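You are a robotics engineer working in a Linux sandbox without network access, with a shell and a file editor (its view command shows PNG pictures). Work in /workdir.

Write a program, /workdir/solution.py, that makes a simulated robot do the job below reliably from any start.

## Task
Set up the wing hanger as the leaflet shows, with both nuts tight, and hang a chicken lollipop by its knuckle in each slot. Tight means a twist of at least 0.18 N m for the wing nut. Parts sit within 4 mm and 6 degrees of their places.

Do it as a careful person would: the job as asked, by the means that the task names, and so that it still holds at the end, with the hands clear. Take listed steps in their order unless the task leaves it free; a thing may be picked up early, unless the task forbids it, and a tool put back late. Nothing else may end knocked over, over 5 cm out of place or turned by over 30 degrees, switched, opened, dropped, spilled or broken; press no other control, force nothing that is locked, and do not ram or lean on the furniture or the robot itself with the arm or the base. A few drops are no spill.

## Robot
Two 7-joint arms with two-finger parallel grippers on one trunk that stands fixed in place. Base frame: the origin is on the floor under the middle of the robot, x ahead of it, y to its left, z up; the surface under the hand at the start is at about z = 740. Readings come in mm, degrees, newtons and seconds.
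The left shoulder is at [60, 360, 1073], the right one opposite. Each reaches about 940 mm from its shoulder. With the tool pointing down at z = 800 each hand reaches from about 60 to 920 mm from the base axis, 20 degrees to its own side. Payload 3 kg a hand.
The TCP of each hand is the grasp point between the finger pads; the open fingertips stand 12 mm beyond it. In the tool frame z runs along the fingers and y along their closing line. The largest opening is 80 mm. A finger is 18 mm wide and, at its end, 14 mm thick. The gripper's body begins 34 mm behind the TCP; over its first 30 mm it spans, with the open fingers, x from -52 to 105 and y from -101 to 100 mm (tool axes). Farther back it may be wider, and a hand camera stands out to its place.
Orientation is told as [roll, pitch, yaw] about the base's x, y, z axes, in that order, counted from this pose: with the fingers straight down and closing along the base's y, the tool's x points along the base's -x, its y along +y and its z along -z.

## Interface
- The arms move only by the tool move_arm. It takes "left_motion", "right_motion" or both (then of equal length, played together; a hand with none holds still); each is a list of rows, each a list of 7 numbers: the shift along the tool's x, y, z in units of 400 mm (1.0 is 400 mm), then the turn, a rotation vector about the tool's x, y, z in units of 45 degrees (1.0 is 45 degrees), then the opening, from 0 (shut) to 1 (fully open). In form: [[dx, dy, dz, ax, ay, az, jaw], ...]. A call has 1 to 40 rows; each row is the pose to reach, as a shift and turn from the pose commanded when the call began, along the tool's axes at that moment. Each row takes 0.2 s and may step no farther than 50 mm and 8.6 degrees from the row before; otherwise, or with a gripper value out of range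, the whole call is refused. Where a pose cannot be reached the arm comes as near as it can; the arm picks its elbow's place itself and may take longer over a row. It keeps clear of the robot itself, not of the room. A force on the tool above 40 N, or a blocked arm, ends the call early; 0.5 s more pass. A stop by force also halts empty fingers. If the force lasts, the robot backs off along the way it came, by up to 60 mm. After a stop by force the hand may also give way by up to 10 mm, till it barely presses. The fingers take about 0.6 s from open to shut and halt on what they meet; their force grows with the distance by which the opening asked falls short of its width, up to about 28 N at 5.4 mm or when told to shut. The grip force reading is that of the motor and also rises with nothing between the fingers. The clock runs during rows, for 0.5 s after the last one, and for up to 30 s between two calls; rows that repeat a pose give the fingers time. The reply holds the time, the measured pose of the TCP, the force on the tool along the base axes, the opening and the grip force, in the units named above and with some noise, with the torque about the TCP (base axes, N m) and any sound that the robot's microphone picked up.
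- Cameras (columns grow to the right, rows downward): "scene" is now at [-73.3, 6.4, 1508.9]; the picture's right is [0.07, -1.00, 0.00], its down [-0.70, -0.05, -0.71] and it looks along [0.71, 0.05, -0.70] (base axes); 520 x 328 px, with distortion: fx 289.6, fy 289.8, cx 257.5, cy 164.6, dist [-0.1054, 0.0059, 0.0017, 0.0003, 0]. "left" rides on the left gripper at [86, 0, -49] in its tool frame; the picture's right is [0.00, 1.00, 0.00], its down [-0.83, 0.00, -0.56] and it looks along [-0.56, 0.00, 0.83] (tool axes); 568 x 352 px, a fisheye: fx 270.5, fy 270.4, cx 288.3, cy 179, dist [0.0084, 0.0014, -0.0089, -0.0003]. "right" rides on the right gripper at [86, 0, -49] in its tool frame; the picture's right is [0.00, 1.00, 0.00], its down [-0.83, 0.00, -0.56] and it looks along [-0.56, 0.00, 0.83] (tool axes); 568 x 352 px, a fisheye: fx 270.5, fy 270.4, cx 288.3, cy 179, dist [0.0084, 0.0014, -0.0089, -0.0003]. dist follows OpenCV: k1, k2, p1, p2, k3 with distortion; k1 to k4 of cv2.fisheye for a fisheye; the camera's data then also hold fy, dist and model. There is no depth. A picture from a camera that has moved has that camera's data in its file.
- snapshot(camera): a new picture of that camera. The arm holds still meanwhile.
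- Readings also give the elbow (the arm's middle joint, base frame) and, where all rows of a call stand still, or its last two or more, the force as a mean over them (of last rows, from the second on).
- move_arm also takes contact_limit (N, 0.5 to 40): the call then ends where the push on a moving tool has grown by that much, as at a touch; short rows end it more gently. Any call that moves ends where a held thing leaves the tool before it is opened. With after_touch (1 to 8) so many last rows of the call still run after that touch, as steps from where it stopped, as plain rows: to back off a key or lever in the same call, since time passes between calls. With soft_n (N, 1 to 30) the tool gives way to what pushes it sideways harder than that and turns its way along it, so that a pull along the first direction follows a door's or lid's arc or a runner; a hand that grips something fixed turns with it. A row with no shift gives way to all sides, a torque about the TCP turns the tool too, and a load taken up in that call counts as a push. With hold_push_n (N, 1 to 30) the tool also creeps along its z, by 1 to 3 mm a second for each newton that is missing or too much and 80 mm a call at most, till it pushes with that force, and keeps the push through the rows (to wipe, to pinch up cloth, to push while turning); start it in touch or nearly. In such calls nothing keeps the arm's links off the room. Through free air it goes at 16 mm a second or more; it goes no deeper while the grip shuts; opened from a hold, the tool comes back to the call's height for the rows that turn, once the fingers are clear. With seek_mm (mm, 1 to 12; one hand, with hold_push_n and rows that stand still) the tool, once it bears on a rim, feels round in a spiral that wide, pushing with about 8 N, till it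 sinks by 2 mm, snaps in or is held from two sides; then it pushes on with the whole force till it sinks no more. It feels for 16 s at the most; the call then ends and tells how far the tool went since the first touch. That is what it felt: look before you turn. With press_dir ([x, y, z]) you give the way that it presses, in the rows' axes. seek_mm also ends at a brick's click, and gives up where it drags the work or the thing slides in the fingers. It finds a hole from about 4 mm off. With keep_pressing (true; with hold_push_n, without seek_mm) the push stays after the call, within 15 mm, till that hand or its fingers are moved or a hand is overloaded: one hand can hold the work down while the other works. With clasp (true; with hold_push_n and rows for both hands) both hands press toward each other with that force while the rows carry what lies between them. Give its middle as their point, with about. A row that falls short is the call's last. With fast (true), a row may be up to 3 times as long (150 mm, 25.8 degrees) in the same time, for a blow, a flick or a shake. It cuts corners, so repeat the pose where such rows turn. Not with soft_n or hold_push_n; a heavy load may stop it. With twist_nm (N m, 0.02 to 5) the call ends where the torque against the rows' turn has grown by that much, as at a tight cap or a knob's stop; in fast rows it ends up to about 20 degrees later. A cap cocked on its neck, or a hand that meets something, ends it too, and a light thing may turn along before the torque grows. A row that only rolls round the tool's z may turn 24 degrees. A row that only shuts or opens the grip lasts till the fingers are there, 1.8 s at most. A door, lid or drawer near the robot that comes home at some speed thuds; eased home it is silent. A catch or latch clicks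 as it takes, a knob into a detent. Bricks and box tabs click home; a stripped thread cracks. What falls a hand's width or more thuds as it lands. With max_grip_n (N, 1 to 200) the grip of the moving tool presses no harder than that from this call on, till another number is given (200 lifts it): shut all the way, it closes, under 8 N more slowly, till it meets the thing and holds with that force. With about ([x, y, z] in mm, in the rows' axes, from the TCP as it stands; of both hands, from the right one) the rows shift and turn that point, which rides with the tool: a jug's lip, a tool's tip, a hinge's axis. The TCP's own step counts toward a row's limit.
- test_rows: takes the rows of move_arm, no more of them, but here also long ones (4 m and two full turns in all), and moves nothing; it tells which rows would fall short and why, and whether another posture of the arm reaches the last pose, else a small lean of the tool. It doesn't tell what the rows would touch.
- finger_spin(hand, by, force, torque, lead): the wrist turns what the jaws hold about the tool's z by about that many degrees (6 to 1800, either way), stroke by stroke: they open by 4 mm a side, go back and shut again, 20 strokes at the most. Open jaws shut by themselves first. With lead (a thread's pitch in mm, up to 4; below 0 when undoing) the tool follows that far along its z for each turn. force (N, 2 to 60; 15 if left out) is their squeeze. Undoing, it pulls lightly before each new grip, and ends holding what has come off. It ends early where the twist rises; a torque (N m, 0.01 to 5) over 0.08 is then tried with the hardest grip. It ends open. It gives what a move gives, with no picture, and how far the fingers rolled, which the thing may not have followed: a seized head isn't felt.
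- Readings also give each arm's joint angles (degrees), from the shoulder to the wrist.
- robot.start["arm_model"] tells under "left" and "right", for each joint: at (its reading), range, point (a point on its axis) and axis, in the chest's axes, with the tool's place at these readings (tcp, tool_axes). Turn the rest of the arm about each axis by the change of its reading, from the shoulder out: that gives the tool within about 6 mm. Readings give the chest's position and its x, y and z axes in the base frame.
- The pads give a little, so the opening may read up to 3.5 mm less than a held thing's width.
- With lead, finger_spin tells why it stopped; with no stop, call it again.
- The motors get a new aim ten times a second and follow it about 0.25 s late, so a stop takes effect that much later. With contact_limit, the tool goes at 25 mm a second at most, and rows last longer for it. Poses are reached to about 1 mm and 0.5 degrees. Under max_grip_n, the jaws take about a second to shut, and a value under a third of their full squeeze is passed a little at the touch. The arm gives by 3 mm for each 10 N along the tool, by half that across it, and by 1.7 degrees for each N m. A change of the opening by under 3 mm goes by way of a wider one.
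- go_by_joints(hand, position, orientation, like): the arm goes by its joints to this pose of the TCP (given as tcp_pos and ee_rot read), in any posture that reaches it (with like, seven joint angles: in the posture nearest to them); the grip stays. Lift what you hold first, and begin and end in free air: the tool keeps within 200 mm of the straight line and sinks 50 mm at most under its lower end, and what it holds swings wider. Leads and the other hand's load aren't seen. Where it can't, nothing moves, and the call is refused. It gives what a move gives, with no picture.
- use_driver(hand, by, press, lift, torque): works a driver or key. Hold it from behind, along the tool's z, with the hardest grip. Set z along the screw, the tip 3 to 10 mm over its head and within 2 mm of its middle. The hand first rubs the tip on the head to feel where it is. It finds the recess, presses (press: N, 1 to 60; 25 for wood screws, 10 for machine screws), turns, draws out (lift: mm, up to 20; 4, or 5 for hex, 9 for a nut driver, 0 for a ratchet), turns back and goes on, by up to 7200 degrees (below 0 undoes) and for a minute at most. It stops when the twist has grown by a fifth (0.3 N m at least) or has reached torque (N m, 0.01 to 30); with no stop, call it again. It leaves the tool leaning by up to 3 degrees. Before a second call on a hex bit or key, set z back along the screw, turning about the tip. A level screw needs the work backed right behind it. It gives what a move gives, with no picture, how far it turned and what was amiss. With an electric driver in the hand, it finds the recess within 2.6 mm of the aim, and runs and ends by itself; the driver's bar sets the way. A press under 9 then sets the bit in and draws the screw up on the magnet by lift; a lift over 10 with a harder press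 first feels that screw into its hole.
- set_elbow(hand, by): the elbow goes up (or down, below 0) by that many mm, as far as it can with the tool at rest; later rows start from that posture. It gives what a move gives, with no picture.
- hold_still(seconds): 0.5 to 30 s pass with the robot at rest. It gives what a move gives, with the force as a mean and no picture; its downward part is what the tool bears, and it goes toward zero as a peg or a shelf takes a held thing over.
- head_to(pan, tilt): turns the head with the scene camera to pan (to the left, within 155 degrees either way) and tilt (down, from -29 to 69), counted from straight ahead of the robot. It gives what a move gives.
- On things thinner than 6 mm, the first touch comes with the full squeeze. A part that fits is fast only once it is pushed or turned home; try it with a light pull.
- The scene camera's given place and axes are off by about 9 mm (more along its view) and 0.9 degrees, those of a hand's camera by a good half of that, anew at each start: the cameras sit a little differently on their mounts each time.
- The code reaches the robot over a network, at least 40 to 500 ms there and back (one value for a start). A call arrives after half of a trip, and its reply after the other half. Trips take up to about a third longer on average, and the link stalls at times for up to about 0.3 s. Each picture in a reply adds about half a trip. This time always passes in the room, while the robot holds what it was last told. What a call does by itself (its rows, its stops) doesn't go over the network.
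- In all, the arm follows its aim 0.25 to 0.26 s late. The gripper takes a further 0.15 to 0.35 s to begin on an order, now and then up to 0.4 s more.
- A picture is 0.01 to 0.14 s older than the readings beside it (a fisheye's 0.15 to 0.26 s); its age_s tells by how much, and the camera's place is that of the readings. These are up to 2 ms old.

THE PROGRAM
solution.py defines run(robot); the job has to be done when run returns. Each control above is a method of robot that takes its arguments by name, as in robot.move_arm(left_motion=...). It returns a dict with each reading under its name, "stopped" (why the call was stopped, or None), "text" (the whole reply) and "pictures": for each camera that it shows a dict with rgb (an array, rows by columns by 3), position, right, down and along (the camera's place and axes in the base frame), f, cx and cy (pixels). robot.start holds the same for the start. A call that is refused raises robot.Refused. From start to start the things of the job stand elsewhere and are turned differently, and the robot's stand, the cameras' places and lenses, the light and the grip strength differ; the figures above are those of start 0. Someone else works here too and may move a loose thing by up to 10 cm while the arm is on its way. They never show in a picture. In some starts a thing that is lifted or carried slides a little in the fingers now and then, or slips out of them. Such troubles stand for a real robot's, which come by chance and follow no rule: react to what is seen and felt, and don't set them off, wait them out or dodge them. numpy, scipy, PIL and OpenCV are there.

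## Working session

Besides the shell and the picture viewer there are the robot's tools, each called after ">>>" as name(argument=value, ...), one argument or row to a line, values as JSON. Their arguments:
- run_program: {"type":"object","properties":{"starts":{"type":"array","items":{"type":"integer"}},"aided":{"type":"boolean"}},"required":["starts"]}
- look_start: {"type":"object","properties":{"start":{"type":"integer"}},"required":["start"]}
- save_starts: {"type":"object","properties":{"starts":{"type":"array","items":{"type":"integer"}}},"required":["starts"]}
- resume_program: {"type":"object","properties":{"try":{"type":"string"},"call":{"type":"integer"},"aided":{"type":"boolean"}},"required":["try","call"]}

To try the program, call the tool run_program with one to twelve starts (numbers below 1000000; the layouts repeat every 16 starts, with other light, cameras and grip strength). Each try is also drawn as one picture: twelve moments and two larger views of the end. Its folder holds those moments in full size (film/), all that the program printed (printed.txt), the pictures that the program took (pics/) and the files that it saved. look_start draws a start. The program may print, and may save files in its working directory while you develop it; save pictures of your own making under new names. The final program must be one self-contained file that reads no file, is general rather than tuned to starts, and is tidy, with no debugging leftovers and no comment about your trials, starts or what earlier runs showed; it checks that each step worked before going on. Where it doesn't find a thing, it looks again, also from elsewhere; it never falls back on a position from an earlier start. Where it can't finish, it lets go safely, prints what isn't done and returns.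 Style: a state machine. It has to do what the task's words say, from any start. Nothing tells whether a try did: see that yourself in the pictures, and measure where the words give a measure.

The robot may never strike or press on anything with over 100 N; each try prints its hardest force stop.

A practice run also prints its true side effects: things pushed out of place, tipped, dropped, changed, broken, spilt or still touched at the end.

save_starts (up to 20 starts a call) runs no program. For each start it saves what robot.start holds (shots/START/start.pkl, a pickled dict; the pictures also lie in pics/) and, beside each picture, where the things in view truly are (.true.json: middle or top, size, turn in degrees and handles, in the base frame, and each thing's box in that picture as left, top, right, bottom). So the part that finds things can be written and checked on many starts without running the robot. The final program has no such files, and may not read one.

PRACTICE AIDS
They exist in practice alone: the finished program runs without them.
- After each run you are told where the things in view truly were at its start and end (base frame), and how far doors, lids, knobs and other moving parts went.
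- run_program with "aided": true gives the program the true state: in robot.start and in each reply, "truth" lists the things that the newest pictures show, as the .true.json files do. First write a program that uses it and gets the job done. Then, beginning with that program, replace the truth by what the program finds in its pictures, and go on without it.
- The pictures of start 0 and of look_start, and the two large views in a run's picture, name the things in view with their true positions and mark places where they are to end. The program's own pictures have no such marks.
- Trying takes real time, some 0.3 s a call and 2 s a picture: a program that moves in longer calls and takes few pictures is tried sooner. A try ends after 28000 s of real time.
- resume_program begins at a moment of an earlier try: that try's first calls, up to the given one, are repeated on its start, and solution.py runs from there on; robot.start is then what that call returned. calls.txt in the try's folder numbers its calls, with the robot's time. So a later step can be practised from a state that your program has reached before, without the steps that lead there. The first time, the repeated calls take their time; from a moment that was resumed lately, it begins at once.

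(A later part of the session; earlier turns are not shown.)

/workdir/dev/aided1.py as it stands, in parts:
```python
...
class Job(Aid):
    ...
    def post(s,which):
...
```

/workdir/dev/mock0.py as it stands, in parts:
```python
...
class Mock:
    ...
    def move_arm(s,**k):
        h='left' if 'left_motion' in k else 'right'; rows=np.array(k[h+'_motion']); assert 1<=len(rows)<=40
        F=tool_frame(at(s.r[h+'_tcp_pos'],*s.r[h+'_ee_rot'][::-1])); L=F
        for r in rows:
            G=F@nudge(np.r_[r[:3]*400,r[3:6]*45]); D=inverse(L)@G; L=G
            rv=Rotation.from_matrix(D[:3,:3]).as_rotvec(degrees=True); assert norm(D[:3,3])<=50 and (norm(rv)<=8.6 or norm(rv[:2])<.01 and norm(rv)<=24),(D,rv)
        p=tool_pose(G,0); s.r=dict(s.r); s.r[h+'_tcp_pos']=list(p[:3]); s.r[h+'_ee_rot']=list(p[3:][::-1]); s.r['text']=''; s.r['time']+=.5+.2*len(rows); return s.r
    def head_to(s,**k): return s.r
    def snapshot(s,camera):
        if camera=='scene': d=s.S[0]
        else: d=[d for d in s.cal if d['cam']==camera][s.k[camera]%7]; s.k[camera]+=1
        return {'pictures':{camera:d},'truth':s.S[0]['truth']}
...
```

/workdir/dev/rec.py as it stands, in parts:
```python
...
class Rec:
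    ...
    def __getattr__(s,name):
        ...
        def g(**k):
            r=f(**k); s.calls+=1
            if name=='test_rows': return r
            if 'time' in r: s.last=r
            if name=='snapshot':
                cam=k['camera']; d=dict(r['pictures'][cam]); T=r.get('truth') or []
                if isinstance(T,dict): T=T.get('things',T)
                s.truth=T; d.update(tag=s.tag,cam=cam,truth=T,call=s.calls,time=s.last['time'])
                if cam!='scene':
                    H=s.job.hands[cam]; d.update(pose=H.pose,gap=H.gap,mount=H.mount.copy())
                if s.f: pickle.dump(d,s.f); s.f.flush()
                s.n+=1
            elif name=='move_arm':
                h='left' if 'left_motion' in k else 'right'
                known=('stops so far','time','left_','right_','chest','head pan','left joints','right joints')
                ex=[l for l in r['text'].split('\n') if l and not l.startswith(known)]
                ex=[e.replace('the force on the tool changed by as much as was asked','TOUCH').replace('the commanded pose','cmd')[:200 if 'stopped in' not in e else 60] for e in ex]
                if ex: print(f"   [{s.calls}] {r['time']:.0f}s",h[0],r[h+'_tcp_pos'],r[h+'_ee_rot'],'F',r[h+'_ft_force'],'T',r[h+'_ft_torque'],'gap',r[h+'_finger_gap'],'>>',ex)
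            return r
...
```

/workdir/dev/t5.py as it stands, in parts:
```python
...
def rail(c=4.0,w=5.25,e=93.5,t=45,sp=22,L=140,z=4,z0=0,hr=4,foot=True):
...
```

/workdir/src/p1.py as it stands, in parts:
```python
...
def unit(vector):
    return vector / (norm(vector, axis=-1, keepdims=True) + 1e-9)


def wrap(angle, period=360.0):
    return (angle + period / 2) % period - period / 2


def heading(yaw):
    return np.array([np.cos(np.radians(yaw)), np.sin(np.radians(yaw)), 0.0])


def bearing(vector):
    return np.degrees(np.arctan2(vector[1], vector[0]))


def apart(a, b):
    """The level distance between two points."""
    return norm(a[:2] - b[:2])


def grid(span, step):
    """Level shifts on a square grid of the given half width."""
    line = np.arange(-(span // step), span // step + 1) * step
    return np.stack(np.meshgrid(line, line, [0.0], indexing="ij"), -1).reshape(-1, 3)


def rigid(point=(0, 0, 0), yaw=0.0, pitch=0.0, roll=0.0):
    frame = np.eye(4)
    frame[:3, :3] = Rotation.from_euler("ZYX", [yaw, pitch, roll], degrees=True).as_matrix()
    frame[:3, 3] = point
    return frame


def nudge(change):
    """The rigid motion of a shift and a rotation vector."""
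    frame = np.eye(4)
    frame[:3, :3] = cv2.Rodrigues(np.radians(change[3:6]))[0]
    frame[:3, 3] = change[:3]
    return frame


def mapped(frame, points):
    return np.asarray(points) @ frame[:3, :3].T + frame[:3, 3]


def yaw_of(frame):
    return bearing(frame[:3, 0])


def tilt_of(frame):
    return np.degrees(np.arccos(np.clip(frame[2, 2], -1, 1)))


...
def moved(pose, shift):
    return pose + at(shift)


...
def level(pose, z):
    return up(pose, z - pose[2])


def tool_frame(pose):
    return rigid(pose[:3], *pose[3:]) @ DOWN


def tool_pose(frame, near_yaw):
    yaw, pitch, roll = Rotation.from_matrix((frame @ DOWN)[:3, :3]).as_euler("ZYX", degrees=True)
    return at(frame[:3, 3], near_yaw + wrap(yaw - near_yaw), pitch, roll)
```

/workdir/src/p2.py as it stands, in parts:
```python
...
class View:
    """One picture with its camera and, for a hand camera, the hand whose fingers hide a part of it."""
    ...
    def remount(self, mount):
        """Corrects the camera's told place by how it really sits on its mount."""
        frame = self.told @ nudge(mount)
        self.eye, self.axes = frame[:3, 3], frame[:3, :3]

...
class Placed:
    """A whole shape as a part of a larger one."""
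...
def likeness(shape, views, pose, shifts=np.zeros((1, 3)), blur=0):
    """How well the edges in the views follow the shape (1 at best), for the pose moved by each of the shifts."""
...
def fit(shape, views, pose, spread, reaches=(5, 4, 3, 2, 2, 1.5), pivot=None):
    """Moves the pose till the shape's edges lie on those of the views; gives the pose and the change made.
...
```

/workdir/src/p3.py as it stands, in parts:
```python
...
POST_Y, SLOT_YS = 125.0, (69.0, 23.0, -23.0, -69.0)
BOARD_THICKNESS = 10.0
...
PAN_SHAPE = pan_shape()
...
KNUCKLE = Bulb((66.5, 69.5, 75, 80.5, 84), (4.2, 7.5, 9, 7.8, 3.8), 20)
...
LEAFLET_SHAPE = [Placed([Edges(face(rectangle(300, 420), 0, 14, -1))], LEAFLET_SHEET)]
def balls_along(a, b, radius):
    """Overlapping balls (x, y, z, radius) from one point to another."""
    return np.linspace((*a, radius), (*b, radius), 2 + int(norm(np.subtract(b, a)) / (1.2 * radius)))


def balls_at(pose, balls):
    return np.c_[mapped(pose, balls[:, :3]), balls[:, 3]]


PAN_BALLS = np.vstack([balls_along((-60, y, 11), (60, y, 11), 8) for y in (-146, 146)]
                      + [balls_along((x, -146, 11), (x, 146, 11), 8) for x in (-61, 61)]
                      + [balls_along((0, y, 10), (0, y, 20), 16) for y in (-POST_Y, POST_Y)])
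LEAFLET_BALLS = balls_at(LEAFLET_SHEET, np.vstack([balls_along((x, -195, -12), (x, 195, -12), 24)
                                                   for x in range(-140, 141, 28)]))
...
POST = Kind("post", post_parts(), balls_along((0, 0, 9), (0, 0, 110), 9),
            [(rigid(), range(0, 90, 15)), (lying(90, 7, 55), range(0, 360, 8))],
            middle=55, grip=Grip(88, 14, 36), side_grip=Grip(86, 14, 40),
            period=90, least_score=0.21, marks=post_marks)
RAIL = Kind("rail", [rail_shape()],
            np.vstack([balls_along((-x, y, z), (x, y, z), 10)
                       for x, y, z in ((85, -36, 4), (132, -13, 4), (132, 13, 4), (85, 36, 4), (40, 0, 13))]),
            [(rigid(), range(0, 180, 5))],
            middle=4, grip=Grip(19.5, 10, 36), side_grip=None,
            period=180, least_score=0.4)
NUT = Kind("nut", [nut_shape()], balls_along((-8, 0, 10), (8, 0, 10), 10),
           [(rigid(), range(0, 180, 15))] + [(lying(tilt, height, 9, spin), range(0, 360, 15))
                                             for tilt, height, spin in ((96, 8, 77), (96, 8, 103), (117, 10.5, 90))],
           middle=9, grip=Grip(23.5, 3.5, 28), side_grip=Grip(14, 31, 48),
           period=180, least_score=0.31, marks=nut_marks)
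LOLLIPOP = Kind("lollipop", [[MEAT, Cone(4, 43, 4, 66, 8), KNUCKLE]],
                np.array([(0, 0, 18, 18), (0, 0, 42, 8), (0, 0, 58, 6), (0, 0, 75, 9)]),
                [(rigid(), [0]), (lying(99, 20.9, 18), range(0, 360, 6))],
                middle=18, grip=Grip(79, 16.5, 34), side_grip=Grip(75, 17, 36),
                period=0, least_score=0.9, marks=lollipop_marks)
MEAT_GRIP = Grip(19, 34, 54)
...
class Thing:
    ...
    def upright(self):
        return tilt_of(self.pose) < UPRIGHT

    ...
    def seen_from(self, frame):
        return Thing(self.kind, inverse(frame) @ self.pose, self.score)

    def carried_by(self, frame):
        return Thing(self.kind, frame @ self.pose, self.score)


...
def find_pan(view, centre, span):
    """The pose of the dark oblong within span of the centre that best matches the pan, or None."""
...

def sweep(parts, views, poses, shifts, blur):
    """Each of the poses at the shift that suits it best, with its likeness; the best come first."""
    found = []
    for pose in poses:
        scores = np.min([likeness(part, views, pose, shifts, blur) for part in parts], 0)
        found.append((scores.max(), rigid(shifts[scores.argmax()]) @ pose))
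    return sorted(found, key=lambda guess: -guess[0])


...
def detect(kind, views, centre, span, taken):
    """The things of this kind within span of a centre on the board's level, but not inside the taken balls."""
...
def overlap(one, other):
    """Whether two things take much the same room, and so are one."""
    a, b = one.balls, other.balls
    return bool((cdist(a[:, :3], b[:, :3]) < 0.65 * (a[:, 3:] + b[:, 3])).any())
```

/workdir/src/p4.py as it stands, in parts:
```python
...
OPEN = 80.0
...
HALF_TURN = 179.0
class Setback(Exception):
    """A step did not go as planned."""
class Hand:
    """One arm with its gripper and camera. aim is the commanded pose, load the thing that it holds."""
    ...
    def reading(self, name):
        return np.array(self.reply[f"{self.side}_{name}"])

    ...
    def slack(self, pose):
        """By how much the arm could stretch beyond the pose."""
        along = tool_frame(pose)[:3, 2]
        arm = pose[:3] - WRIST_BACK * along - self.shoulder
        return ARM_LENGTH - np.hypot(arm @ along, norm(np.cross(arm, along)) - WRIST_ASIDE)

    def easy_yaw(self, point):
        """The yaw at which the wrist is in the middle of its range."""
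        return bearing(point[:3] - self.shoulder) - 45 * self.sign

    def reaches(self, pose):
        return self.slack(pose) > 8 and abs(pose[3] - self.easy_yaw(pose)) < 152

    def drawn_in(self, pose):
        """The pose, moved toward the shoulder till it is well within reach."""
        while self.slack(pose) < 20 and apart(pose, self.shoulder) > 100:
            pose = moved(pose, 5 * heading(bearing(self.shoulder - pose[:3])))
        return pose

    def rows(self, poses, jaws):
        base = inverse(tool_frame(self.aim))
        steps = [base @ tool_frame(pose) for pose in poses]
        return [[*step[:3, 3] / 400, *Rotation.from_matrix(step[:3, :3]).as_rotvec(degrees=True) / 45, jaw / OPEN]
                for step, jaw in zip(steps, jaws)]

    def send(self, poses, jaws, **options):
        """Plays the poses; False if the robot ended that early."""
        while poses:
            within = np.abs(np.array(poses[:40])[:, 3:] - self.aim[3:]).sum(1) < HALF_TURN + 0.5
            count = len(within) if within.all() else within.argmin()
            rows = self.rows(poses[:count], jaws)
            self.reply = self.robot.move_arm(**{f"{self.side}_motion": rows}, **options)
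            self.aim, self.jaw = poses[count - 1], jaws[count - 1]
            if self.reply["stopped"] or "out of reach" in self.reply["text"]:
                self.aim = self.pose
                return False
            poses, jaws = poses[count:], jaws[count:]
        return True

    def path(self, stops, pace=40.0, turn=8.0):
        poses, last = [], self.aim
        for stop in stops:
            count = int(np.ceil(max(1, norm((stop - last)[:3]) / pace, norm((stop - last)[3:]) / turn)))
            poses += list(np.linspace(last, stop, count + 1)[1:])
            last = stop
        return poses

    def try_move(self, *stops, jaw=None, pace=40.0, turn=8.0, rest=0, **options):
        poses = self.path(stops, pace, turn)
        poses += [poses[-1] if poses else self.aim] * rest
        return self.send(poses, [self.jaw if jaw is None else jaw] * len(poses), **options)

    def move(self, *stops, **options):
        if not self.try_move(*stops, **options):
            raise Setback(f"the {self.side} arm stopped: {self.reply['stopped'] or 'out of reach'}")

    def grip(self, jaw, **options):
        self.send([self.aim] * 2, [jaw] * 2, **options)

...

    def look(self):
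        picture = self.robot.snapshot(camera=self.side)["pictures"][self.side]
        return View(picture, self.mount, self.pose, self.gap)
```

```bash
cd /workdir/src; python3 - <<'E'
s=open('p4.py').read()
a=s.index('    def reaches(self, pose):'); b=s.index('    def drawn_in')
s=s[:a]+'''    def winding(self, pose):
        """About how far the wrist is from the middle of its range."""
        return pose[3] - self.easy_yaw(pose) - self.sign * max(0, pose[4])

    def reaches(self, pose):
        return self.slack(pose) > 6 and abs(self.winding(pose)) < 145

'''+s[b:]
a=s.index('    def send(self'); b=s.index('    def path(')
s=s[:a]+'''    def send(self, poses, jaw, **options):
        """Plays the poses; False if the hand stopped on the way or fell short."""
        while poses:
            within = np.abs(np.array(poses[:40])[:, 3] - self.aim[3]) < HALF_TURN + 0.5
            count = len(within) if within.all() else within.argmin()
            self.reply = self.robot.move_arm(**{f"{self.side}_motion": self.rows(poses[:count], jaw)}, **options)
            self.aim, self.jaw, poses = poses[count - 1], jaw, poses[count:]
            short = "out of reach" in self.reply["text"] and norm((self.pose - self.aim)[:3]) > 5
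            if self.reply["stopped"] or short:
                self.aim = self.pose
                return False
        return True

'''+s[b:]
s=s.replace('''    def rows(self, poses, jaws):''','''    def rows(self, poses, jaw):''').replace("for step, jaw in zip(steps, jaws)]","for step in steps]")
s=s.replace("return self.send(poses, [self.jaw if jaw is None else jaw] * len(poses), **options)","return self.send(poses, self.jaw if jaw is None else jaw, **options)")
a=s.index('    def grip(self'); b=s.index('    def look(')
s=s[:a]+'''    def touch(self, shift, force, pace):
        """Shifts the hand till it meets something; True if it did."""
        met = not self.try_move(moved(self.aim, shift), pace=pace, contact_limit=force)
        if met and self.load and self.gap < 1.5:
            raise Setback(f"the {self.load.kind.name} slipped out")
        return met

    def seek(self, force):
        """Feels round for the hole that the load bears on the rim of, and pushes it in."""
        self.send([self.aim] * 2, self.jaw, hold_push_n=force, seek_mm=4, press_dir=list(-tool_frame(self.aim)[2, :3]))
        self.aim = self.pose

    def roll(self, angle, sink=0.0, rest=0, **options):
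        """Turns the hand about its own axis, clockwise as seen from above."""
        parts = np.linspace(0, 1, 1 + int(np.ceil(abs(angle) / 23)))[1:]
        poses = [tool_pose(tool_frame(self.aim) @ rigid(part * sink * Z, part * angle), self.aim[3] - part * angle)
                 for part in parts]
        return self.send(poses + poses[-1:] * rest, self.jaw, **options)

    def grip(self, jaw):
        self.send([self.aim] * 2, jaw)

    def holds(self, grip):
        return abs(self.gap - grip.width) < max(2.0, 0.25 * grip.width)

    def settle(self, pose, load):
        """Goes to the pose and takes out the error with which the arm brings the load there."""
        for _ in range(4):
            self.move(self.aim + pose - self.pose, pace=15, rest=1)
            miss = (load.carried_by(tool_frame(pose)).balls - load.carried_by(tool_frame(self.pose)).balls)[:, :3]
            if (np.abs(miss) < [0.35, 0.35, 1.0]).all():
                break

'''+s[b:]
open('p4.py','w').write(s)
s=open('p3.py').read()
s=s.replace('''def sweep(parts,''','''def find_leaflet(view, seen_pan, pan):
    """The pose of the leaflet, or None. The view is first turned till the pan that it shows is in its true place."""
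    seen, true = (unit((pose[:3, 3] - view.eye) @ view.axes) for pose in (seen_pan, pan))
    view.remount(np.r_[0, 0, 0, np.degrees(np.cross(seen, true))])
    poses = [pan @ rigid((170, 30, -BOARD_THICKNESS), yaw) for yaw in range(-30, 31, 3)]
    score, pose = sweep([LEAFLET_SHAPE], [view], poses, grid(150, 6), 1.5)[0]
    return pose if score > 0.15 else None


def sweep(parts,''').replace("least_score=0.9,","least_score=0.96,")
open('p3.py','w').write(s)
E
cat > p5.py <<'E'
from p4 import *


# ---------------------------------------------------------------------------------------------------- the table

HIGHEST_CARRY = 245.0
SPOTS = [(x, y) for x in (-170, -135) for y in range(-60, 341, 40)]


@dataclass(eq=False)
class Place:
    """Where a thing is to end, in the pan's frame."""
    name: str
    kind: Kind
    pose: np.ndarray
    filled: bool = False
    setbacks: int = 0


def places_in_order():
    sides = (("right", -POST_Y), ("left", POST_Y))
    return ([Place(f"the {side} post", POST, rigid((0, y, 4))) for side, y in sides]
            + [Place("the rail", RAIL, rigid((0, 0, 104), 90))]
            + [Place(f"the {side} wing nut", NUT, rigid((0, y, 108))) for side, y in sides]
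            + [Place(f"the lollipop in {row} slot {number}", LOLLIPOP, rigid((x, y, 40)))
               for row, x in (("far", 27), ("near", -27)) for number, y in enumerate(SLOT_YS, 1)])


class Room:
    """What is known of the table top. origin is where the pan first stood, on the board."""

    def __init__(self):
        self.origin = self.pan = None
        self.places = places_in_order()
        self.fixtures = []
        self.loose = []
        self.decoys = []

    @property
    def board(self):
        return self.origin[2, 3]

    def point(self, x, y):
        return mapped(self.origin, (x, y, 0))

    def seat(self, place):
        return self.pan @ place.pose

    def things(self, kind):
        return [thing for thing in self.loose if thing.kind is kind]

    def balls(self, but=()):
        """The room that is taken, without that of the given loose things."""
        mounted = [Thing(place.kind, self.seat(place)) for place in self.places if place.filled]
        return np.vstack([balls_at(self.pan, PAN_BALLS), *self.fixtures]
                         + [thing.balls for thing in mounted + self.loose if thing not in but])

    def find(self, kind, views, centre, span, trusted):
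        """Notes the things that the views show; unless they are trusted, a better earlier sighting stays."""
        taken = np.vstack([self.balls(but=self.things(kind)), *self.decoys])
        found = detect(kind, views, level(at(centre), self.board)[:3], span, taken)
        for thing in found:
            same = [other for other in self.things(kind) if overlap(thing, other)]
            if trusted or all(thing.score > other.score for other in same):
                self.loose = [other for other in self.loose if other not in same] + [thing]
        return found

    def landmarks(self, kind):
        """The shape, in the pan's frame, of what a thing of this kind has to line up with."""
        mounted = [Placed(place.kind.shape, place.pose) for place in self.places
                   if place.filled and place.kind is (RAIL if kind is LOLLIPOP else POST)]
        return mounted if kind is LOLLIPOP else PAN_SHAPE + mounted


def clearance(balls, pose, jaw, load=None, tips=True):
    """The least distance between the balls and the hand at a pose with its load."""
    half = jaw / 2
    boxes = np.array([(-9, 9, half + 14, 0, 12), (-9, 9, half + 23, -8, 0), (-9, 9, half + 33, -17, -8),
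                      (-12, 12, half + 52, -34, -17), (-45, 45, 101, -48, -34), (-52, 88, 101, -60, -48),
                      (-52, 105, 101, -250, -60)][0 if tips else 2:])
    low, high = boxes[:, [0, 2, 3]] * [1, -1, 1], boxes[:, [1, 2, 4]]
    local = mapped(inverse(tool_frame(pose)), balls[:, :3])
    gaps = norm(local[:, None] - np.clip(local[:, None], low, high), axis=2) - balls[:, 3:]
    return min(gaps.min(), spacing(np.c_[local, balls[:, 3]], load.balls)) if load else gaps.min()


def spacing(one, other):
    """The least distance between two sets of balls."""
    return (cdist(one[:, :3], other[:, :3]) - one[:, 3:] - other[:, 3]).min()


# ---------------------------------------------------------------------------------------------------- planning

PITCHES = (0, -12, -24)
SIDEWAYS = 77.0


@dataclass(eq=False)
class Plan:
    """How a hand takes a thing and where it puts it: into its place or, as the given result, on a free spot."""
    cost: float
    hand: Hand
    thing: Thing
    grip: Grip
    pick: np.ndarray
    put: np.ndarray
    result: Thing = None

    @property
    def load(self):
        return self.thing.seen_from(tool_frame(self.pick))


def holds(hand, kind, pose, pitch, turns=None):
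    """The poses in which the hand holds a standing thing with its fingers leaning by the pitch."""
    return [tool_pose(pose @ rigid(kind.grip.height * Z, turn, pitch) @ DOWN, hand.easy_yaw(pose[:3, 3]))
            for turn in (range(0, 360, kind.period or 15) if turns is None else turns)]


class Planner:
    """Chooses the thing, the hand and the grasp for a place."""

    def __init__(self, room, hands):
        self.room, self.hands = room, hands
        self.failed_picks = []

    def plan(self, place, favourite, busy_hand):
        """The easiest way to fill the place, else the easiest move that makes that possible, else None."""
        things = self.room.things(place.kind)
        plans = [plan for thing in things if thing.upright for plan in self.installs(thing, place)]
        if not plans:
            plans = [plan for thing in things
                     for plan in (self.relays(thing, place) if thing.upright else self.rightings(thing))]
        return min(plans, default=None, key=lambda plan: plan.cost - 10 * plan.thing.score
                   - 30 * (plan.thing is favourite) - 2 * (plan.hand is busy_hand))

    def effort(self, hand, pose, grip, balls, tips=True):
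        """How awkward a pose is; infinite if it is out of reach or too tight."""
        if not (hand.reaches(pose) and hand.reaches(level(pose, self.room.board + HIGHEST_CARRY - 15))):
            return np.inf
        free = clearance(balls, pose, grip.opening, tips=tips)
        failed = sum(norm((pose - pick) * [1, 1, 1, 1.5, 2, 2]) < 20 for pick in self.failed_picks)
        return (np.inf if free < 1 else 0.5 * max(0, 18 - free) + 0.04 * max(0, 50 - hand.slack(pose))
                + 0.02 * abs(pose[3]) + 0.1 * max(0, -pose[4]) + 15 * failed)

    def easiest(self, hand, poses, grip, balls, tips=True):
        return min(((self.effort(hand, pose, grip, balls, tips), pose) for pose in poses), key=lambda pair: pair[0])

    def picks(self, thing, pitches, balls):
        for hand, pitch in product(self.hands, pitches):
            cost, pick = self.easiest(hand, holds(hand, thing.kind, thing.pose, pitch), thing.kind.grip, balls)
            if cost < np.inf:
                yield cost, hand, pitch, pick

    def installs(self, thing, place, but=()):
        kind, seat, balls = thing.kind, self.room.seat(place), self.room.balls(but=(thing, *but))
        for cost, hand, pitch, pick in self.picks(thing, PITCHES if kind in (POST, LOLLIPOP) else [0], balls):
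            easy = hand.easy_yaw(seat[:3, 3])
            turns = {LOLLIPOP: (0, -15, 15), NUT: [np.clip(0, easy - 25, easy + 55) - yaw_of(seat)]}.get(kind)
            puts = [put for put in holds(hand, kind, seat, pitch, turns)
                    if self.effort(hand, moved(put, staging(self.room, place)), kind.grip, balls, False) < np.inf]
            if puts:
                extra, put = self.easiest(hand, puts, kind.grip, balls, False)
                if extra < np.inf:
                    yield Plan(cost + extra + 0.01 * apart(pick, put), hand, thing, kind.grip, pick, put)

    def on_spots(self, thing, pose):
        """The thing in the given pose about each spot where it has room."""
        balls = self.room.balls(but=[thing])
        results = [Thing(thing.kind, self.room.origin @ rigid((x, y, 0)) @ pose, thing.score) for x, y in SPOTS]
        return [result for result in results if spacing(balls, result.balls) > 22]

    def set_downs(self, cost, hand, thing, grip, pick, results):
        balls = self.room.balls(but=[thing])
        for result in results:
            put = tool_pose(result.pose @ inverse(thing.pose) @ tool_frame(pick), hand.easy_yaw(result.middle))
            extra = self.effort(hand, put, grip, balls)
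            if extra < np.inf:
                yield Plan(cost + extra + 0.01 * apart(pick, put), hand, thing, grip, pick, put, result)

    def standing(self, thing):
        """The thing standing on each spot where it has room, turned in several ways."""
        turns = (90, 270) if thing.kind is RAIL else range(0, 360, 90)
        return [result for turn in turns for result in self.on_spots(thing, rigid(yaw=turn))]

    def relays(self, thing, place):
        """Moves of a standing thing to a spot from where it can be put into its place."""
        picks = list(self.picks(thing, [0] if thing.kind is RAIL else PITCHES, self.room.balls(but=[thing])))
        for result in self.standing(thing) if picks else []:
            onward = next(self.installs(result, place, but=[thing]), None)
            for cost, hand, _, pick in picks if onward else []:
                yield from self.set_downs(cost + onward.cost, hand, thing, thing.kind.grip, pick, [result])

    def rightings(self, thing):
        if thing.kind.side_grip:
            yield from self.stand_ups(thing)
            yield from self.lays(thing)

    def stand_ups(self, thing):
        """The hand takes a lying thing by its top end and turns sideways, which sets the thing upright.

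        Its camera then comes near the table, so this is not done beyond the middle of the steel dish.
        """
        grip, balls = thing.kind.side_grip, self.room.balls(but=[thing])
        point = mapped(thing.pose, grip.height * Z)
        lean, release, height = (96, 58, 20) if thing.kind is NUT else (SIDEWAYS, SIDEWAYS, grip.height)
        for hand in self.hands if mapped(inverse(self.room.origin), point)[1] > -250 else []:
            yaw = hand.easy_yaw(point) + wrap(bearing(-thing.pose[:3, 2]) - hand.easy_yaw(point))
            pick = at(point, yaw, lean - tilt_of(thing.pose))
            cost = self.effort(hand, pick, grip, balls)
            for result in self.on_spots(thing, rigid()) if cost < np.inf else []:
                put = at(result.pose[:3, 3] + height * Z, 90 * hand.sign, release)
                extra = self.effort(hand, put, grip, balls)
                if extra < np.inf:
                    yield Plan(cost + extra + 0.01 * apart(pick, put), hand, thing, grip, pick, put, result)

    def lays(self, thing):
        """The hand takes a lying thing from above and lays it on a spot, with its top end toward the robot."""
        kind, direction = thing.kind, bearing(thing.pose[:3, 2])
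        grip, offsets = (MEAT_GRIP, range(-45, 46, 15)) if kind is LOLLIPOP else (kind.side_grip, [0])
        point = mapped(thing.pose, grip.height * Z) + (4 * Z if kind is LOLLIPOP else 0)
        top_end = mapped(thing.pose, kind.side_grip.height * Z)
        laid = rigid(yaw=180 - direction) @ rigid(-np.r_[top_end[:2], thing.bottom]) @ thing.pose
        results, balls = self.on_spots(thing, laid), self.room.balls(but=[thing])
        for hand, pitch, turn, offset in product(self.hands, (*PITCHES, -36), (0, 180), offsets):
            easy = hand.easy_yaw(point)
            pick = at(point, easy + wrap(direction + turn + offset - easy), pitch)
            cost = self.effort(hand, pick, grip, balls) + 0.2 * abs(offset) + 14
            if cost < np.inf:
                yield from self.set_downs(cost, hand, thing, grip, pick, results)


def staging(room, place):
    """The shift from a place to where a thing is held for a last look before it goes in."""
    if place.kind is LOLLIPOP:
        return 47 * np.sign(place.pose[0, 3]) * room.pan[:3, 0] + 14 * Z
    return (FITS[place.kind].depth + 20) * Z


@dataclass
class Fit:
    """How a part goes down into its place."""
    depth: float             # of the place under where the part first meets its mate
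    left: float              # of that depth once the part is pushed home
    force: float


FITS = {POST: Fit(28, 0, 6), RAIL: Fit(17, 0, 7), NUT: Fit(13, 6, 3)}
E
cat > p6.py <<'E'
from p5 import *


# ---------------------------------------------------------------------------------------------------- the job

TABLE_MIDDLE = np.array([650.0, 0.0, 740 + BOARD_THICKNESS])
CALIBRATION_POSES = np.array([(-40, 30, 240, 0, 0, 0), (-40, -20, 165, 20, 0, 22), (-10, 80, 160, 75, 10, 0),
                              (-20, 60, 150, 0, 20, 0), (-100, 40, 150, 0, -22, 0), (-40, 120, 165, -20, 0, -22),
                              (0, 120, 165, -85, -5, 0)], float)
FIRST_LOOKS = {POST: [(-40, 215)], NUT: [(-170, 310)], RAIL: [(-170, 60)],
               LOLLIPOP: [(-150, -230), (-150, -440), (70, -440), (70, -230)]}
ZONES = list(product((-170, 50), range(-440, 441, 220)))
HOVER = 58.0
TIGHT_ENOUGH, TIGHTEN_TO = 0.22, 0.30
SETBACKS_PER_PLACE, SETBACKS_IN_ALL = 9, 40


class State(Enum):
    CALIBRATE = auto()
    SURVEY = auto()
    CHOOSE = auto()
    SEARCH = auto()
    EXAMINE = auto()
    PICK = auto()
    SET_DOWN = auto()
    INSTALL = auto()
    TIGHTEN = auto()
    CHECK = auto()
    RECOVER = auto()
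    INSPECT = auto()
    FINISH = auto()
    DONE = auto()


class Job:
    """The state machine. Each state is the method of its name, which gives the next state or raises a Setback."""

    def __init__(self, robot):
        self.robot = robot
        self.hands = [Hand(robot, "right"), Hand(robot, "left")]
        self.hand = self.hands[0]
        self.room = Room()
        self.planner = Planner(self.room, self.hands)
        self.place = self.room.places[0]
        self.plan = None
        self.examined = None        # the loose thing that has just been measured from close by
        self.lost_at = None         # where a thing has just gone missing
        self.hold_in_pan = None     # the hand's frame, in the pan's, that puts the load into its place
        self.first_grasp = None     # how the load looked in the hand before it was lifted
        self.twist = 0.0            # that the nut at hand has been given
        self.failed_in = None
        self.setbacks = 0

    def run(self):
        state = State.CALIBRATE
        while state is not State.DONE:
            try:
                state = getattr(self, state.name.lower())()
            except (Setback, self.robot.Refused, np.linalg.LinAlgError) as trouble:
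                print(f"{self.place.name}: {trouble}")
                self.failed_in = state
                self.setbacks += 1
                self.place.setbacks += 1
                state = State.RECOVER if self.setbacks < SETBACKS_IN_ALL else State.FINISH

    # ------------------------------------------------------------------------------------------------ states

    def calibrate(self):
        """Finds the pan and the leaflet, and how each hand's camera sits on its mount."""
        for hand in self.hands:
            hand.move(hand.rest_pose, jaw=OPEN)
        self.robot.head_to(pan=(0, 20, -20)[self.setbacks % 3], tilt=48)
        self.hand.move(rest=2)
        scene = View(self.robot.snapshot(camera="scene")["pictures"]["scene"])
        pan = seen_pan = find_pan(scene, TABLE_MIDDLE, 330)
        for hand in self.hands:
            self.hand = hand
            pan = self.calibrate_camera(hand, pan)
            hand.move(level(hand.aim, hand.rest_pose[2] - 60), hand.rest_pose)
        leaflet = find_leaflet(scene, seen_pan, pan)
        self.room.origin = self.room.pan = pan
        self.room.fixtures = [] if leaflet is None else [balls_at(leaflet, LEAFLET_BALLS)]
        return State.SURVEY

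    def survey(self):
        """Looks beside and before the pan for the parts and the lollipops."""
        for kind, zones in FIRST_LOOKS.items():
            for zone in zones:
                self.scan(kind, self.room.point(*zone))
            if kind is POST:
                feet = [post.pose[:3, 3] for post in self.room.things(POST) if post.upright]
                self.room.fixtures += [balls_along(a, b, 24) for a, b in product(feet, feet) if apart(a, b) < 100]
        return State.CHOOSE

    def choose(self):
        """Takes the next place in the leaflet's order and plans how to fill it."""
        empty = [place for place in self.room.places if not place.filled]
        if not empty:
            return State.INSPECT
        hopeful = [place for place in empty if place.kind is empty[0].kind and place.setbacks < SETBACKS_PER_PLACE]
        if not hopeful:
            return State.FINISH
        self.place = hopeful[0]
        self.plan = self.planner.plan(self.place, self.examined, self.hand)
        if self.plan is None:
            return State.SEARCH
        return State.PICK if self.plan.thing is self.examined else State.EXAMINE

    def search(self):
        """Looks over the whole table for a thing that can be reached, each time from a little elsewhere."""
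        kind, offset = self.place.kind, 45 * heading(130 * self.place.setbacks)
        for zone in sorted(ZONES, key=lambda zone: cdist([zone], FIRST_LOOKS[kind]).min()):
            if self.scan(kind, self.room.point(*zone) + offset) and self.planner.plan(self.place, None, None):
                return State.CHOOSE
        self.room.decoys = []
        self.place.setbacks += 3
        raise Setback(f"no {kind.name} is to be found within reach")

    def examine(self):
        """Measures the chosen thing and its neighbours from close by."""
        thing, room = self.plan.thing, self.room
        middle = thing.balls[:, :3].mean(0)
        top = (thing.balls[:, 2] + thing.balls[:, 3]).max()
        views = self.look_twice(self.use(self.plan.hand), middle, max(top + 65, room.board + 112))
        room.loose.remove(thing)
        found = room.find(thing.kind, views, middle, 95 if thing.kind is LOLLIPOP else 40, trusted=True)
        self.examined = min(found, default=None, key=lambda other: apart(other.middle, thing.middle))
        if self.examined is None or apart(self.examined.middle, thing.middle) > 30:
            room.decoys.append([*thing.middle, 12])
            self.lost_at = thing.middle
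            raise Setback(f"the {thing.kind.name} is not where it was seen")
        return State.CHOOSE

    def pick(self):
        plan, hand, thing = self.plan, self.use(self.plan.hand), self.plan.thing
        self.examined, self.lost_at = None, thing.middle
        self.travel(hand, up(plan.pick, HOVER), plan.grip.opening)
        self.room.loose.remove(thing)
        if likeness(thing.kind.shape, [hand.look()], thing.pose, grid(2, 1), 1).max() < 0.12:
            raise Setback(f"the {thing.kind.name} has been moved")

        self.planner.failed_picks.append(plan.pick)
        hand.settle(up(plan.pick, HOVER), plan.load)
        if hand.touch((9 - HOVER) * Z, 4, pace=5) and hand.pose[2] > max(plan.pick[2] + 9, thing.bottom + 16):
            raise Setback(f"something is in the way of the fingers at the {thing.kind.name}")
        if thing.upright:
            hand.settle(plan.pick, plan.load)
        elif hand.touch((plan.pick[2] - 1 - hand.pose[2]) * Z, 2.5, pace=2):
            hand.move(up(hand.aim, 0.7))
        hand.grip(0)
        if not hand.holds(plan.grip):
            raise Setback(f"the fingers missed the {thing.kind.name}")

        hand.load, self.lost_at = plan.load, None
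        self.first_grasp = None if plan.result else self.grasp_seen(hand, hand.look())
        hand.move(up(hand.aim, 25), up(hand.aim, HOVER), pace=15)
        self.planner.failed_picks.pop()
        self.hold_in_pan = inverse(self.room.pan) @ tool_frame(plan.put)
        return State.SET_DOWN if plan.result else State.INSTALL

    def set_down(self):
        """Puts the load on its spot, to be taken from there in another way."""
        plan, hand = self.plan, self.hand
        self.travel(hand, up(plan.put, 22))
        hand.touch(-34 * Z, 2.5, pace=2.5)
        hand.move(up(hand.aim, 0.6))
        self.let_go(hand, plan.grip.opening)
        self.room.loose.append(plan.result)
        return State.CHOOSE

    def install(self):
        """Takes a last look at the hanger and at the load, and puts the load into its place."""
        hand, place, room = self.hand, self.place, self.room
        self.travel(hand, moved(tool_pose(room.pan @ self.hold_in_pan, self.plan.put[3]), staging(room, place)))
        if not hand.holds(self.plan.grip):
            raise Setback(f"the {place.kind.name} slipped out")
        view = hand.look()
        self.follow_hanger(view)
        slide = self.grasp_seen(hand, view) @ inverse(self.first_grasp)
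        if np.abs(hand.load.carried_by(slide).balls - hand.load.balls).max() < 1.2:
            slide = np.eye(4)
        put = tool_pose(room.pan @ self.hold_in_pan @ inverse(slide), self.plan.put[3])
        self.twist = 0.0
        if place.kind is LOLLIPOP:
            self.hang(hand, put)
            self.let_go(hand, 27)
            return State.CHECK
        self.push_home(hand, put, FITS[place.kind])
        if place.kind is NUT:
            hand.load = None
            return State.TIGHTEN
        self.let_go(hand, place.kind.grip.opening)
        return State.CHECK

    def tighten(self):
        """Runs the nut in the hand down its thread by half turns, then tightens it to a measured twist."""
        hand, last_yaw = self.hand, self.plan.put[3] - HALF_TURN / 2
        lowest = self.room.seat(self.place)[2, 3] + NUT.grip.height + 2.5
        unloaded = 0.0
        for _ in range(22):
            if not hand.holds(NUT.grip):
                raise Setback("the fingers missed the nut's wings")
            sink = np.clip(hand.aim[2] - lowest, 0, 0.5)
            if not hand.roll(min(HALF_TURN, hand.aim[3] - last_yaw), sink, twist_nm=0.1):
                break
            hand.grip(44)
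            if not hand.roll(-HALF_TURN, rest=2):
                raise Setback("the hand could not turn back")
            unloaded = hand.reading("ft_torque")[2]
            hand.grip(0)
        else:
            raise Setback("the nut does not get tight")
        twists = [0.0]
        while self.twist < TIGHTEN_TO and len(twists) < 26 and hand.gap < 7:
            hand.roll(2, rest=2)
            twists.append(hand.reading("ft_torque")[2] - unloaded)
            self.twist = max(self.twist, np.mean(twists[-2:]))
        self.let_go(hand, 44)
        return State.CHECK

    def check(self):
        """Looks whether the thing sits in its place; a nut that is not tight yet is taken hold of again."""
        hand, place, seat = self.hand, self.place, self.room.seat(self.place)
        thing = seated(place.kind, self.look_twice(hand, seat[:3, 3], self.room.board + 190), seat)
        if thing is None:
            self.lost_at = seat[:3, 3]
            raise Setback("it does not sit in its place")
        if place.kind is NUT and (self.twist < TIGHT_ENOUGH or thing.pose[2, 3] > seat[2, 3] + 3):
            if place.setbacks >= SETBACKS_PER_PLACE:
                return State.FINISH
            place.setbacks += 1
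            grasp = at(mapped(thing.pose, (NUT.grip.height + 1) * Z),
                       self.plan.put[3] + wrap(yaw_of(thing.pose) - self.plan.put[3] - 10, 180) + 10)
            self.travel(hand, up(grasp, 30), 44)
            hand.settle(grasp, self.plan.load)
            hand.grip(0)
            return State.TIGHTEN
        place.filled = True
        self.room.decoys = []
        return State.CHOOSE

    def recover(self):
        """Gets the hand clear after a setback, and finds out how things stand."""
        hand, room, self.examined = self.hand, self.room, None
        if room.origin is None:
            hand.try_move(level(hand.aim, hand.rest_pose[2] - 60))
            return State.CALIBRATE if self.setbacks < 4 else State.FINISH
        hand.move(rest=2)
        if hand.load and hand.holds(self.plan.grip):
            hand.move(level(hand.aim, max(hand.aim[2], room.board + 170)), pace=20)
            if self.plan.result is None and self.failed_in is State.INSTALL and self.place.setbacks % 3:
                return State.INSTALL
            self.plan = self.way_to_set_down()
            return State.SET_DOWN if self.plan else State.FINISH
        if hand.load or self.failed_in is State.TIGHTEN:
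            self.lost_at = hand.pose[:3]
        at_place = self.failed_in in (State.INSTALL, State.TIGHTEN) and apart(hand.pose, room.seat(self.place)[:3, 3]) < 12
        self.let_go(hand, max(hand.jaw, self.plan.grip.opening if self.plan else 0))
        if at_place:
            self.lost_at = None
            return State.CHECK
        if self.failed_in is State.SURVEY:
            return State.SURVEY if self.setbacks < 4 else State.CHOOSE
        lost_at, self.lost_at = self.lost_at, None
        if lost_at is not None:
            self.scan(self.place.kind, lost_at)
        return State.CHOOSE

    def inspect(self):
        """Looks the finished hanger over; whatever has left its place is to be done again."""
        room = self.room
        for side in (1, -1):
            centre = mapped(room.pan, (0, 60 * side, 0))
            views = self.look_twice(self.use(self.nearest_hand(centre)), centre, room.board + 200)
            for place in room.places:
                if place.kind in (NUT, LOLLIPOP) and place.pose[1, 3] * side > 0:
                    place.filled = seated(place.kind, views, room.seat(place)) is not None
                    place.setbacks += 0 if place.filled else 3
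        return State.FINISH if all(place.filled for place in room.places) else State.CHOOSE

    def finish(self):
        """Lets go, takes the hands away and tells what is not done."""
        hand = self.hand
        try:
            if hand.load:
                hand.try_move(level(hand.aim, self.room.board), pace=4, contact_limit=3)
            if hand.jaw < OPEN:
                self.let_go(hand, max(hand.jaw, hand.gap + 14))
            if self.room.origin is not None:
                self.travel(hand, hand.rest_pose, OPEN)
        except (Setback, self.robot.Refused) as trouble:
            print(f"could not take the hand away: {trouble}")
        undone = [place.name for place in self.room.places if not place.filled]
        print("Not done: " + ", ".join(undone) if undone else "The hanger is set up and every slot holds a lollipop.")
        return State.DONE

    # ------------------------------------------------------------------------------------------------ moving

    def use(self, hand):
        """Makes this the working hand, with the other one out of the way."""
        if hand is not self.hand:
            self.travel(self.hand, self.hand.rest_pose, OPEN, rest=0)
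            self.hand = hand
        return hand

    def nearest_hand(self, point):
        return min(self.hands, key=lambda hand: apart(hand.shoulder, point) - 20 * (hand is self.hand))

    def travel(self, hand, goal, jaw=None, rest=2):
        """Takes the hand up, across and down to the goal, no higher than it takes to clear everything."""
        board, balls = self.room.board, self.room.balls()
        below = (hand.load.balls[:, 2] + hand.load.balls[:, 3]).max() if hand.load else 0
        for height in np.r_[board + 100 + max(12, below):board + HIGHEST_CARRY:8, board + HIGHEST_CARRY]:
            start, end = (level(pose, max(pose[2], height)) for pose in (hand.aim, goal))
            if all(clearance(balls, pose, OPEN, hand.load) > 14 for pose in np.linspace(start, end, 25)):
                break
        stops = ([start] * 2 if start[2] > hand.aim[2] + 1 else []) + ([end] * 2 if end[2] > goal[2] + 1 else [])
        hand.move(*stops, goal, jaw=jaw, pace=30 if hand.load else 42, rest=rest)

    def let_go(self, hand, opening):
        hand.load = None
        hand.grip(opening)
        rise = np.clip(self.room.board + 190 - hand.aim[2], 0, HOVER)
        hand.move(hand.aim, up(hand.aim, rise / 3), up(hand.aim, rise), pace=20)

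    def push_home(self, hand, put, how):
        """Lowers the load into its place; if it bears on the rim, the hand feels for the hole."""
        def home():
            return hand.pose[2] < put[2] + how.left + 2.8

        above = up(put, how.depth + 5)
        hand.settle(above, hand.load)
        hand.touch((how.left - how.depth - 12) * Z, how.force, pace=4)
        if not home():
            hand.seek(how.force + 4)
        if not home():
            hand.try_move(level(hand.aim, above[2]), pace=10)
            raise Setback("it does not go into its place")

    def hang(self, hand, put):
        """Slides the lollipop's bone into the slot and lowers the knuckle onto the rail."""
        outward, along = unit(staging(self.room, self.place) * [1, 1, 0]), self.room.pan[:3, 1]
        for aside in (0.0, 1.8, -1.8):
            entry = moved(put, 29 * outward + aside * along + 8 * Z)
            hand.settle(entry, hand.load)
            hand.touch(-29 * outward, 3, pace=5)
            if (hand.pose - put)[:3] @ outward < 4:
                hand.touch(-14 * Z, 2.5, pace=3)
                return
            hand.move(entry, pace=10)
        hand.move(moved(entry, 20 * outward), pace=10)
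        raise Setback("the bone does not go into the slot")

    def way_to_set_down(self):
        """A plan for putting the load on a free spot, or None."""
        plan = self.plan
        if plan.result:
            return plan if self.place.setbacks < SETBACKS_PER_PLACE else None
        plans = self.planner.set_downs(0, plan.hand, plan.thing, plan.grip, plan.pick, self.planner.standing(plan.thing))
        return min(plans, default=None, key=lambda other: other.cost)

    # ------------------------------------------------------------------------------------------------ looking

    def calibrate_camera(self, hand, pan):
        """Fits the pan and the camera's mount to pictures from several sides; gives the pan's pose."""
        views = []
        for pose in CALIBRATION_POSES * [1, hand.sign, 1, hand.sign, 1, hand.sign]:
            if pan is None:
                raise Setback("the drip pan is not to be found")
            hand.move(hand.drawn_in(moved(pose, pan[:3, 3])), rest=2)
            views.append(hand.look())
            if len(views) == 1:
                pan = find_pan(views[0], pan[:3, 3], 110)
        pan, change = fit(PAN_SHAPE, views, pan, [20, 20, 10, 0, 0, 5, 10, 10, 10, 1, 1, 1], (16, 12, 8, 5, 3, 2, 2, 1.5))
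        if min(likeness(PAN_SHAPE, [view], pan)[0] for view in views) < 0.45:
            raise Setback("the pictures of the drip pan do not agree")
        hand.mount = change[6:]
        return pan

    def look_twice(self, hand, point, height, pitch=0.0):
        """Two pictures of a point, from its left and its right."""
        poses = [at((point[0] - 18, point[1] + y, height), 0, pitch) for y in (42, -42)]
        shift = max((hand.drawn_in(pose) - pose for pose in poses), key=norm)
        views, balls = [], self.room.balls()
        for pose in sorted(poses + shift, key=lambda pose: apart(pose, hand.aim)):
            while clearance(balls, pose, OPEN) < 15:
                pose = moved(pose, (-4, 0, 6))
            self.travel(hand, pose, OPEN)
            views.append(hand.look())
        return views

    def scan(self, kind, centre):
        """Notes the things of a kind that are around a point."""
        room = self.room
        near_edge = mapped(inverse(room.origin), centre)[0] < -100
        views = self.look_twice(self.use(self.nearest_hand(centre)), centre, room.board + 190, 10 * near_edge)
        return room.find(kind, views, centre, 170, trusted=False)

    def follow_hanger(self, view):
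        """Corrects the place of the pan by a picture from close by."""
        room, shape = self.room, self.room.landmarks(self.place.kind)
        pan, _ = fit(shape, [view], room.pan, [3, 3, 1, 0, 0, 1])
        if likeness(shape, [view], pan)[0] > 0.25:
            room.pan = pan
            return
        turned = [room.pan @ rigid(yaw=yaw) for yaw in range(-32, 33, 4)]
        pan, _ = fit(shape, [view], sweep([shape], [view], turned, grid(120, 4), 3)[0][1], [5, 5, 1, 0, 0, 3], (8, 5, 3, 2, 2))
        if likeness(shape, [view], pan)[0] > 0.35:
            room.pan = pan
        raise Setback("the hanger is not where it was")

    def grasp_seen(self, hand, view):
        """The motion, in the tool's frame, from where the load should be in the hand to where the view shows it."""
        _, change = fit(hand.load.kind.shape, [view], view.tool @ hand.load.pose, [3, 0, 3, 0, 4, 0],
                        (10, 7, 5, 3, 2, 2), pivot=view.tool)
        return nudge(change)


def seated(kind, views, seat):
    """The thing as the views show it at its seat, or None if it is not there."""
    poses = [seat @ rigid(z * Z, yaw) for z in (0, 3, 6) for yaw in range(0, 180, 12)] if kind is NUT else [seat]
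    shape = [KNUCKLE] if kind is LOLLIPOP else kind.shape
    pose, _ = fit(shape, views, sweep([shape], views, poses, grid(2, 1), 1)[0][1], [2, 2, 2, 0, 0, 5])
    miss = pose[:3, 3] - seat[:3, 3]
    there = likeness(shape, views, pose)[0] > 0.15 and norm(miss[:2]) < 4 and abs(miss[2]) < (9 if kind is NUT else 4)
    return Thing(kind, pose) if there else None


def run(robot):
    Job(robot).run()
E
cd /workdir; python3 -c "import sys; sys.path.insert(0,'src'); import p6"
```

```text
(no output)
```

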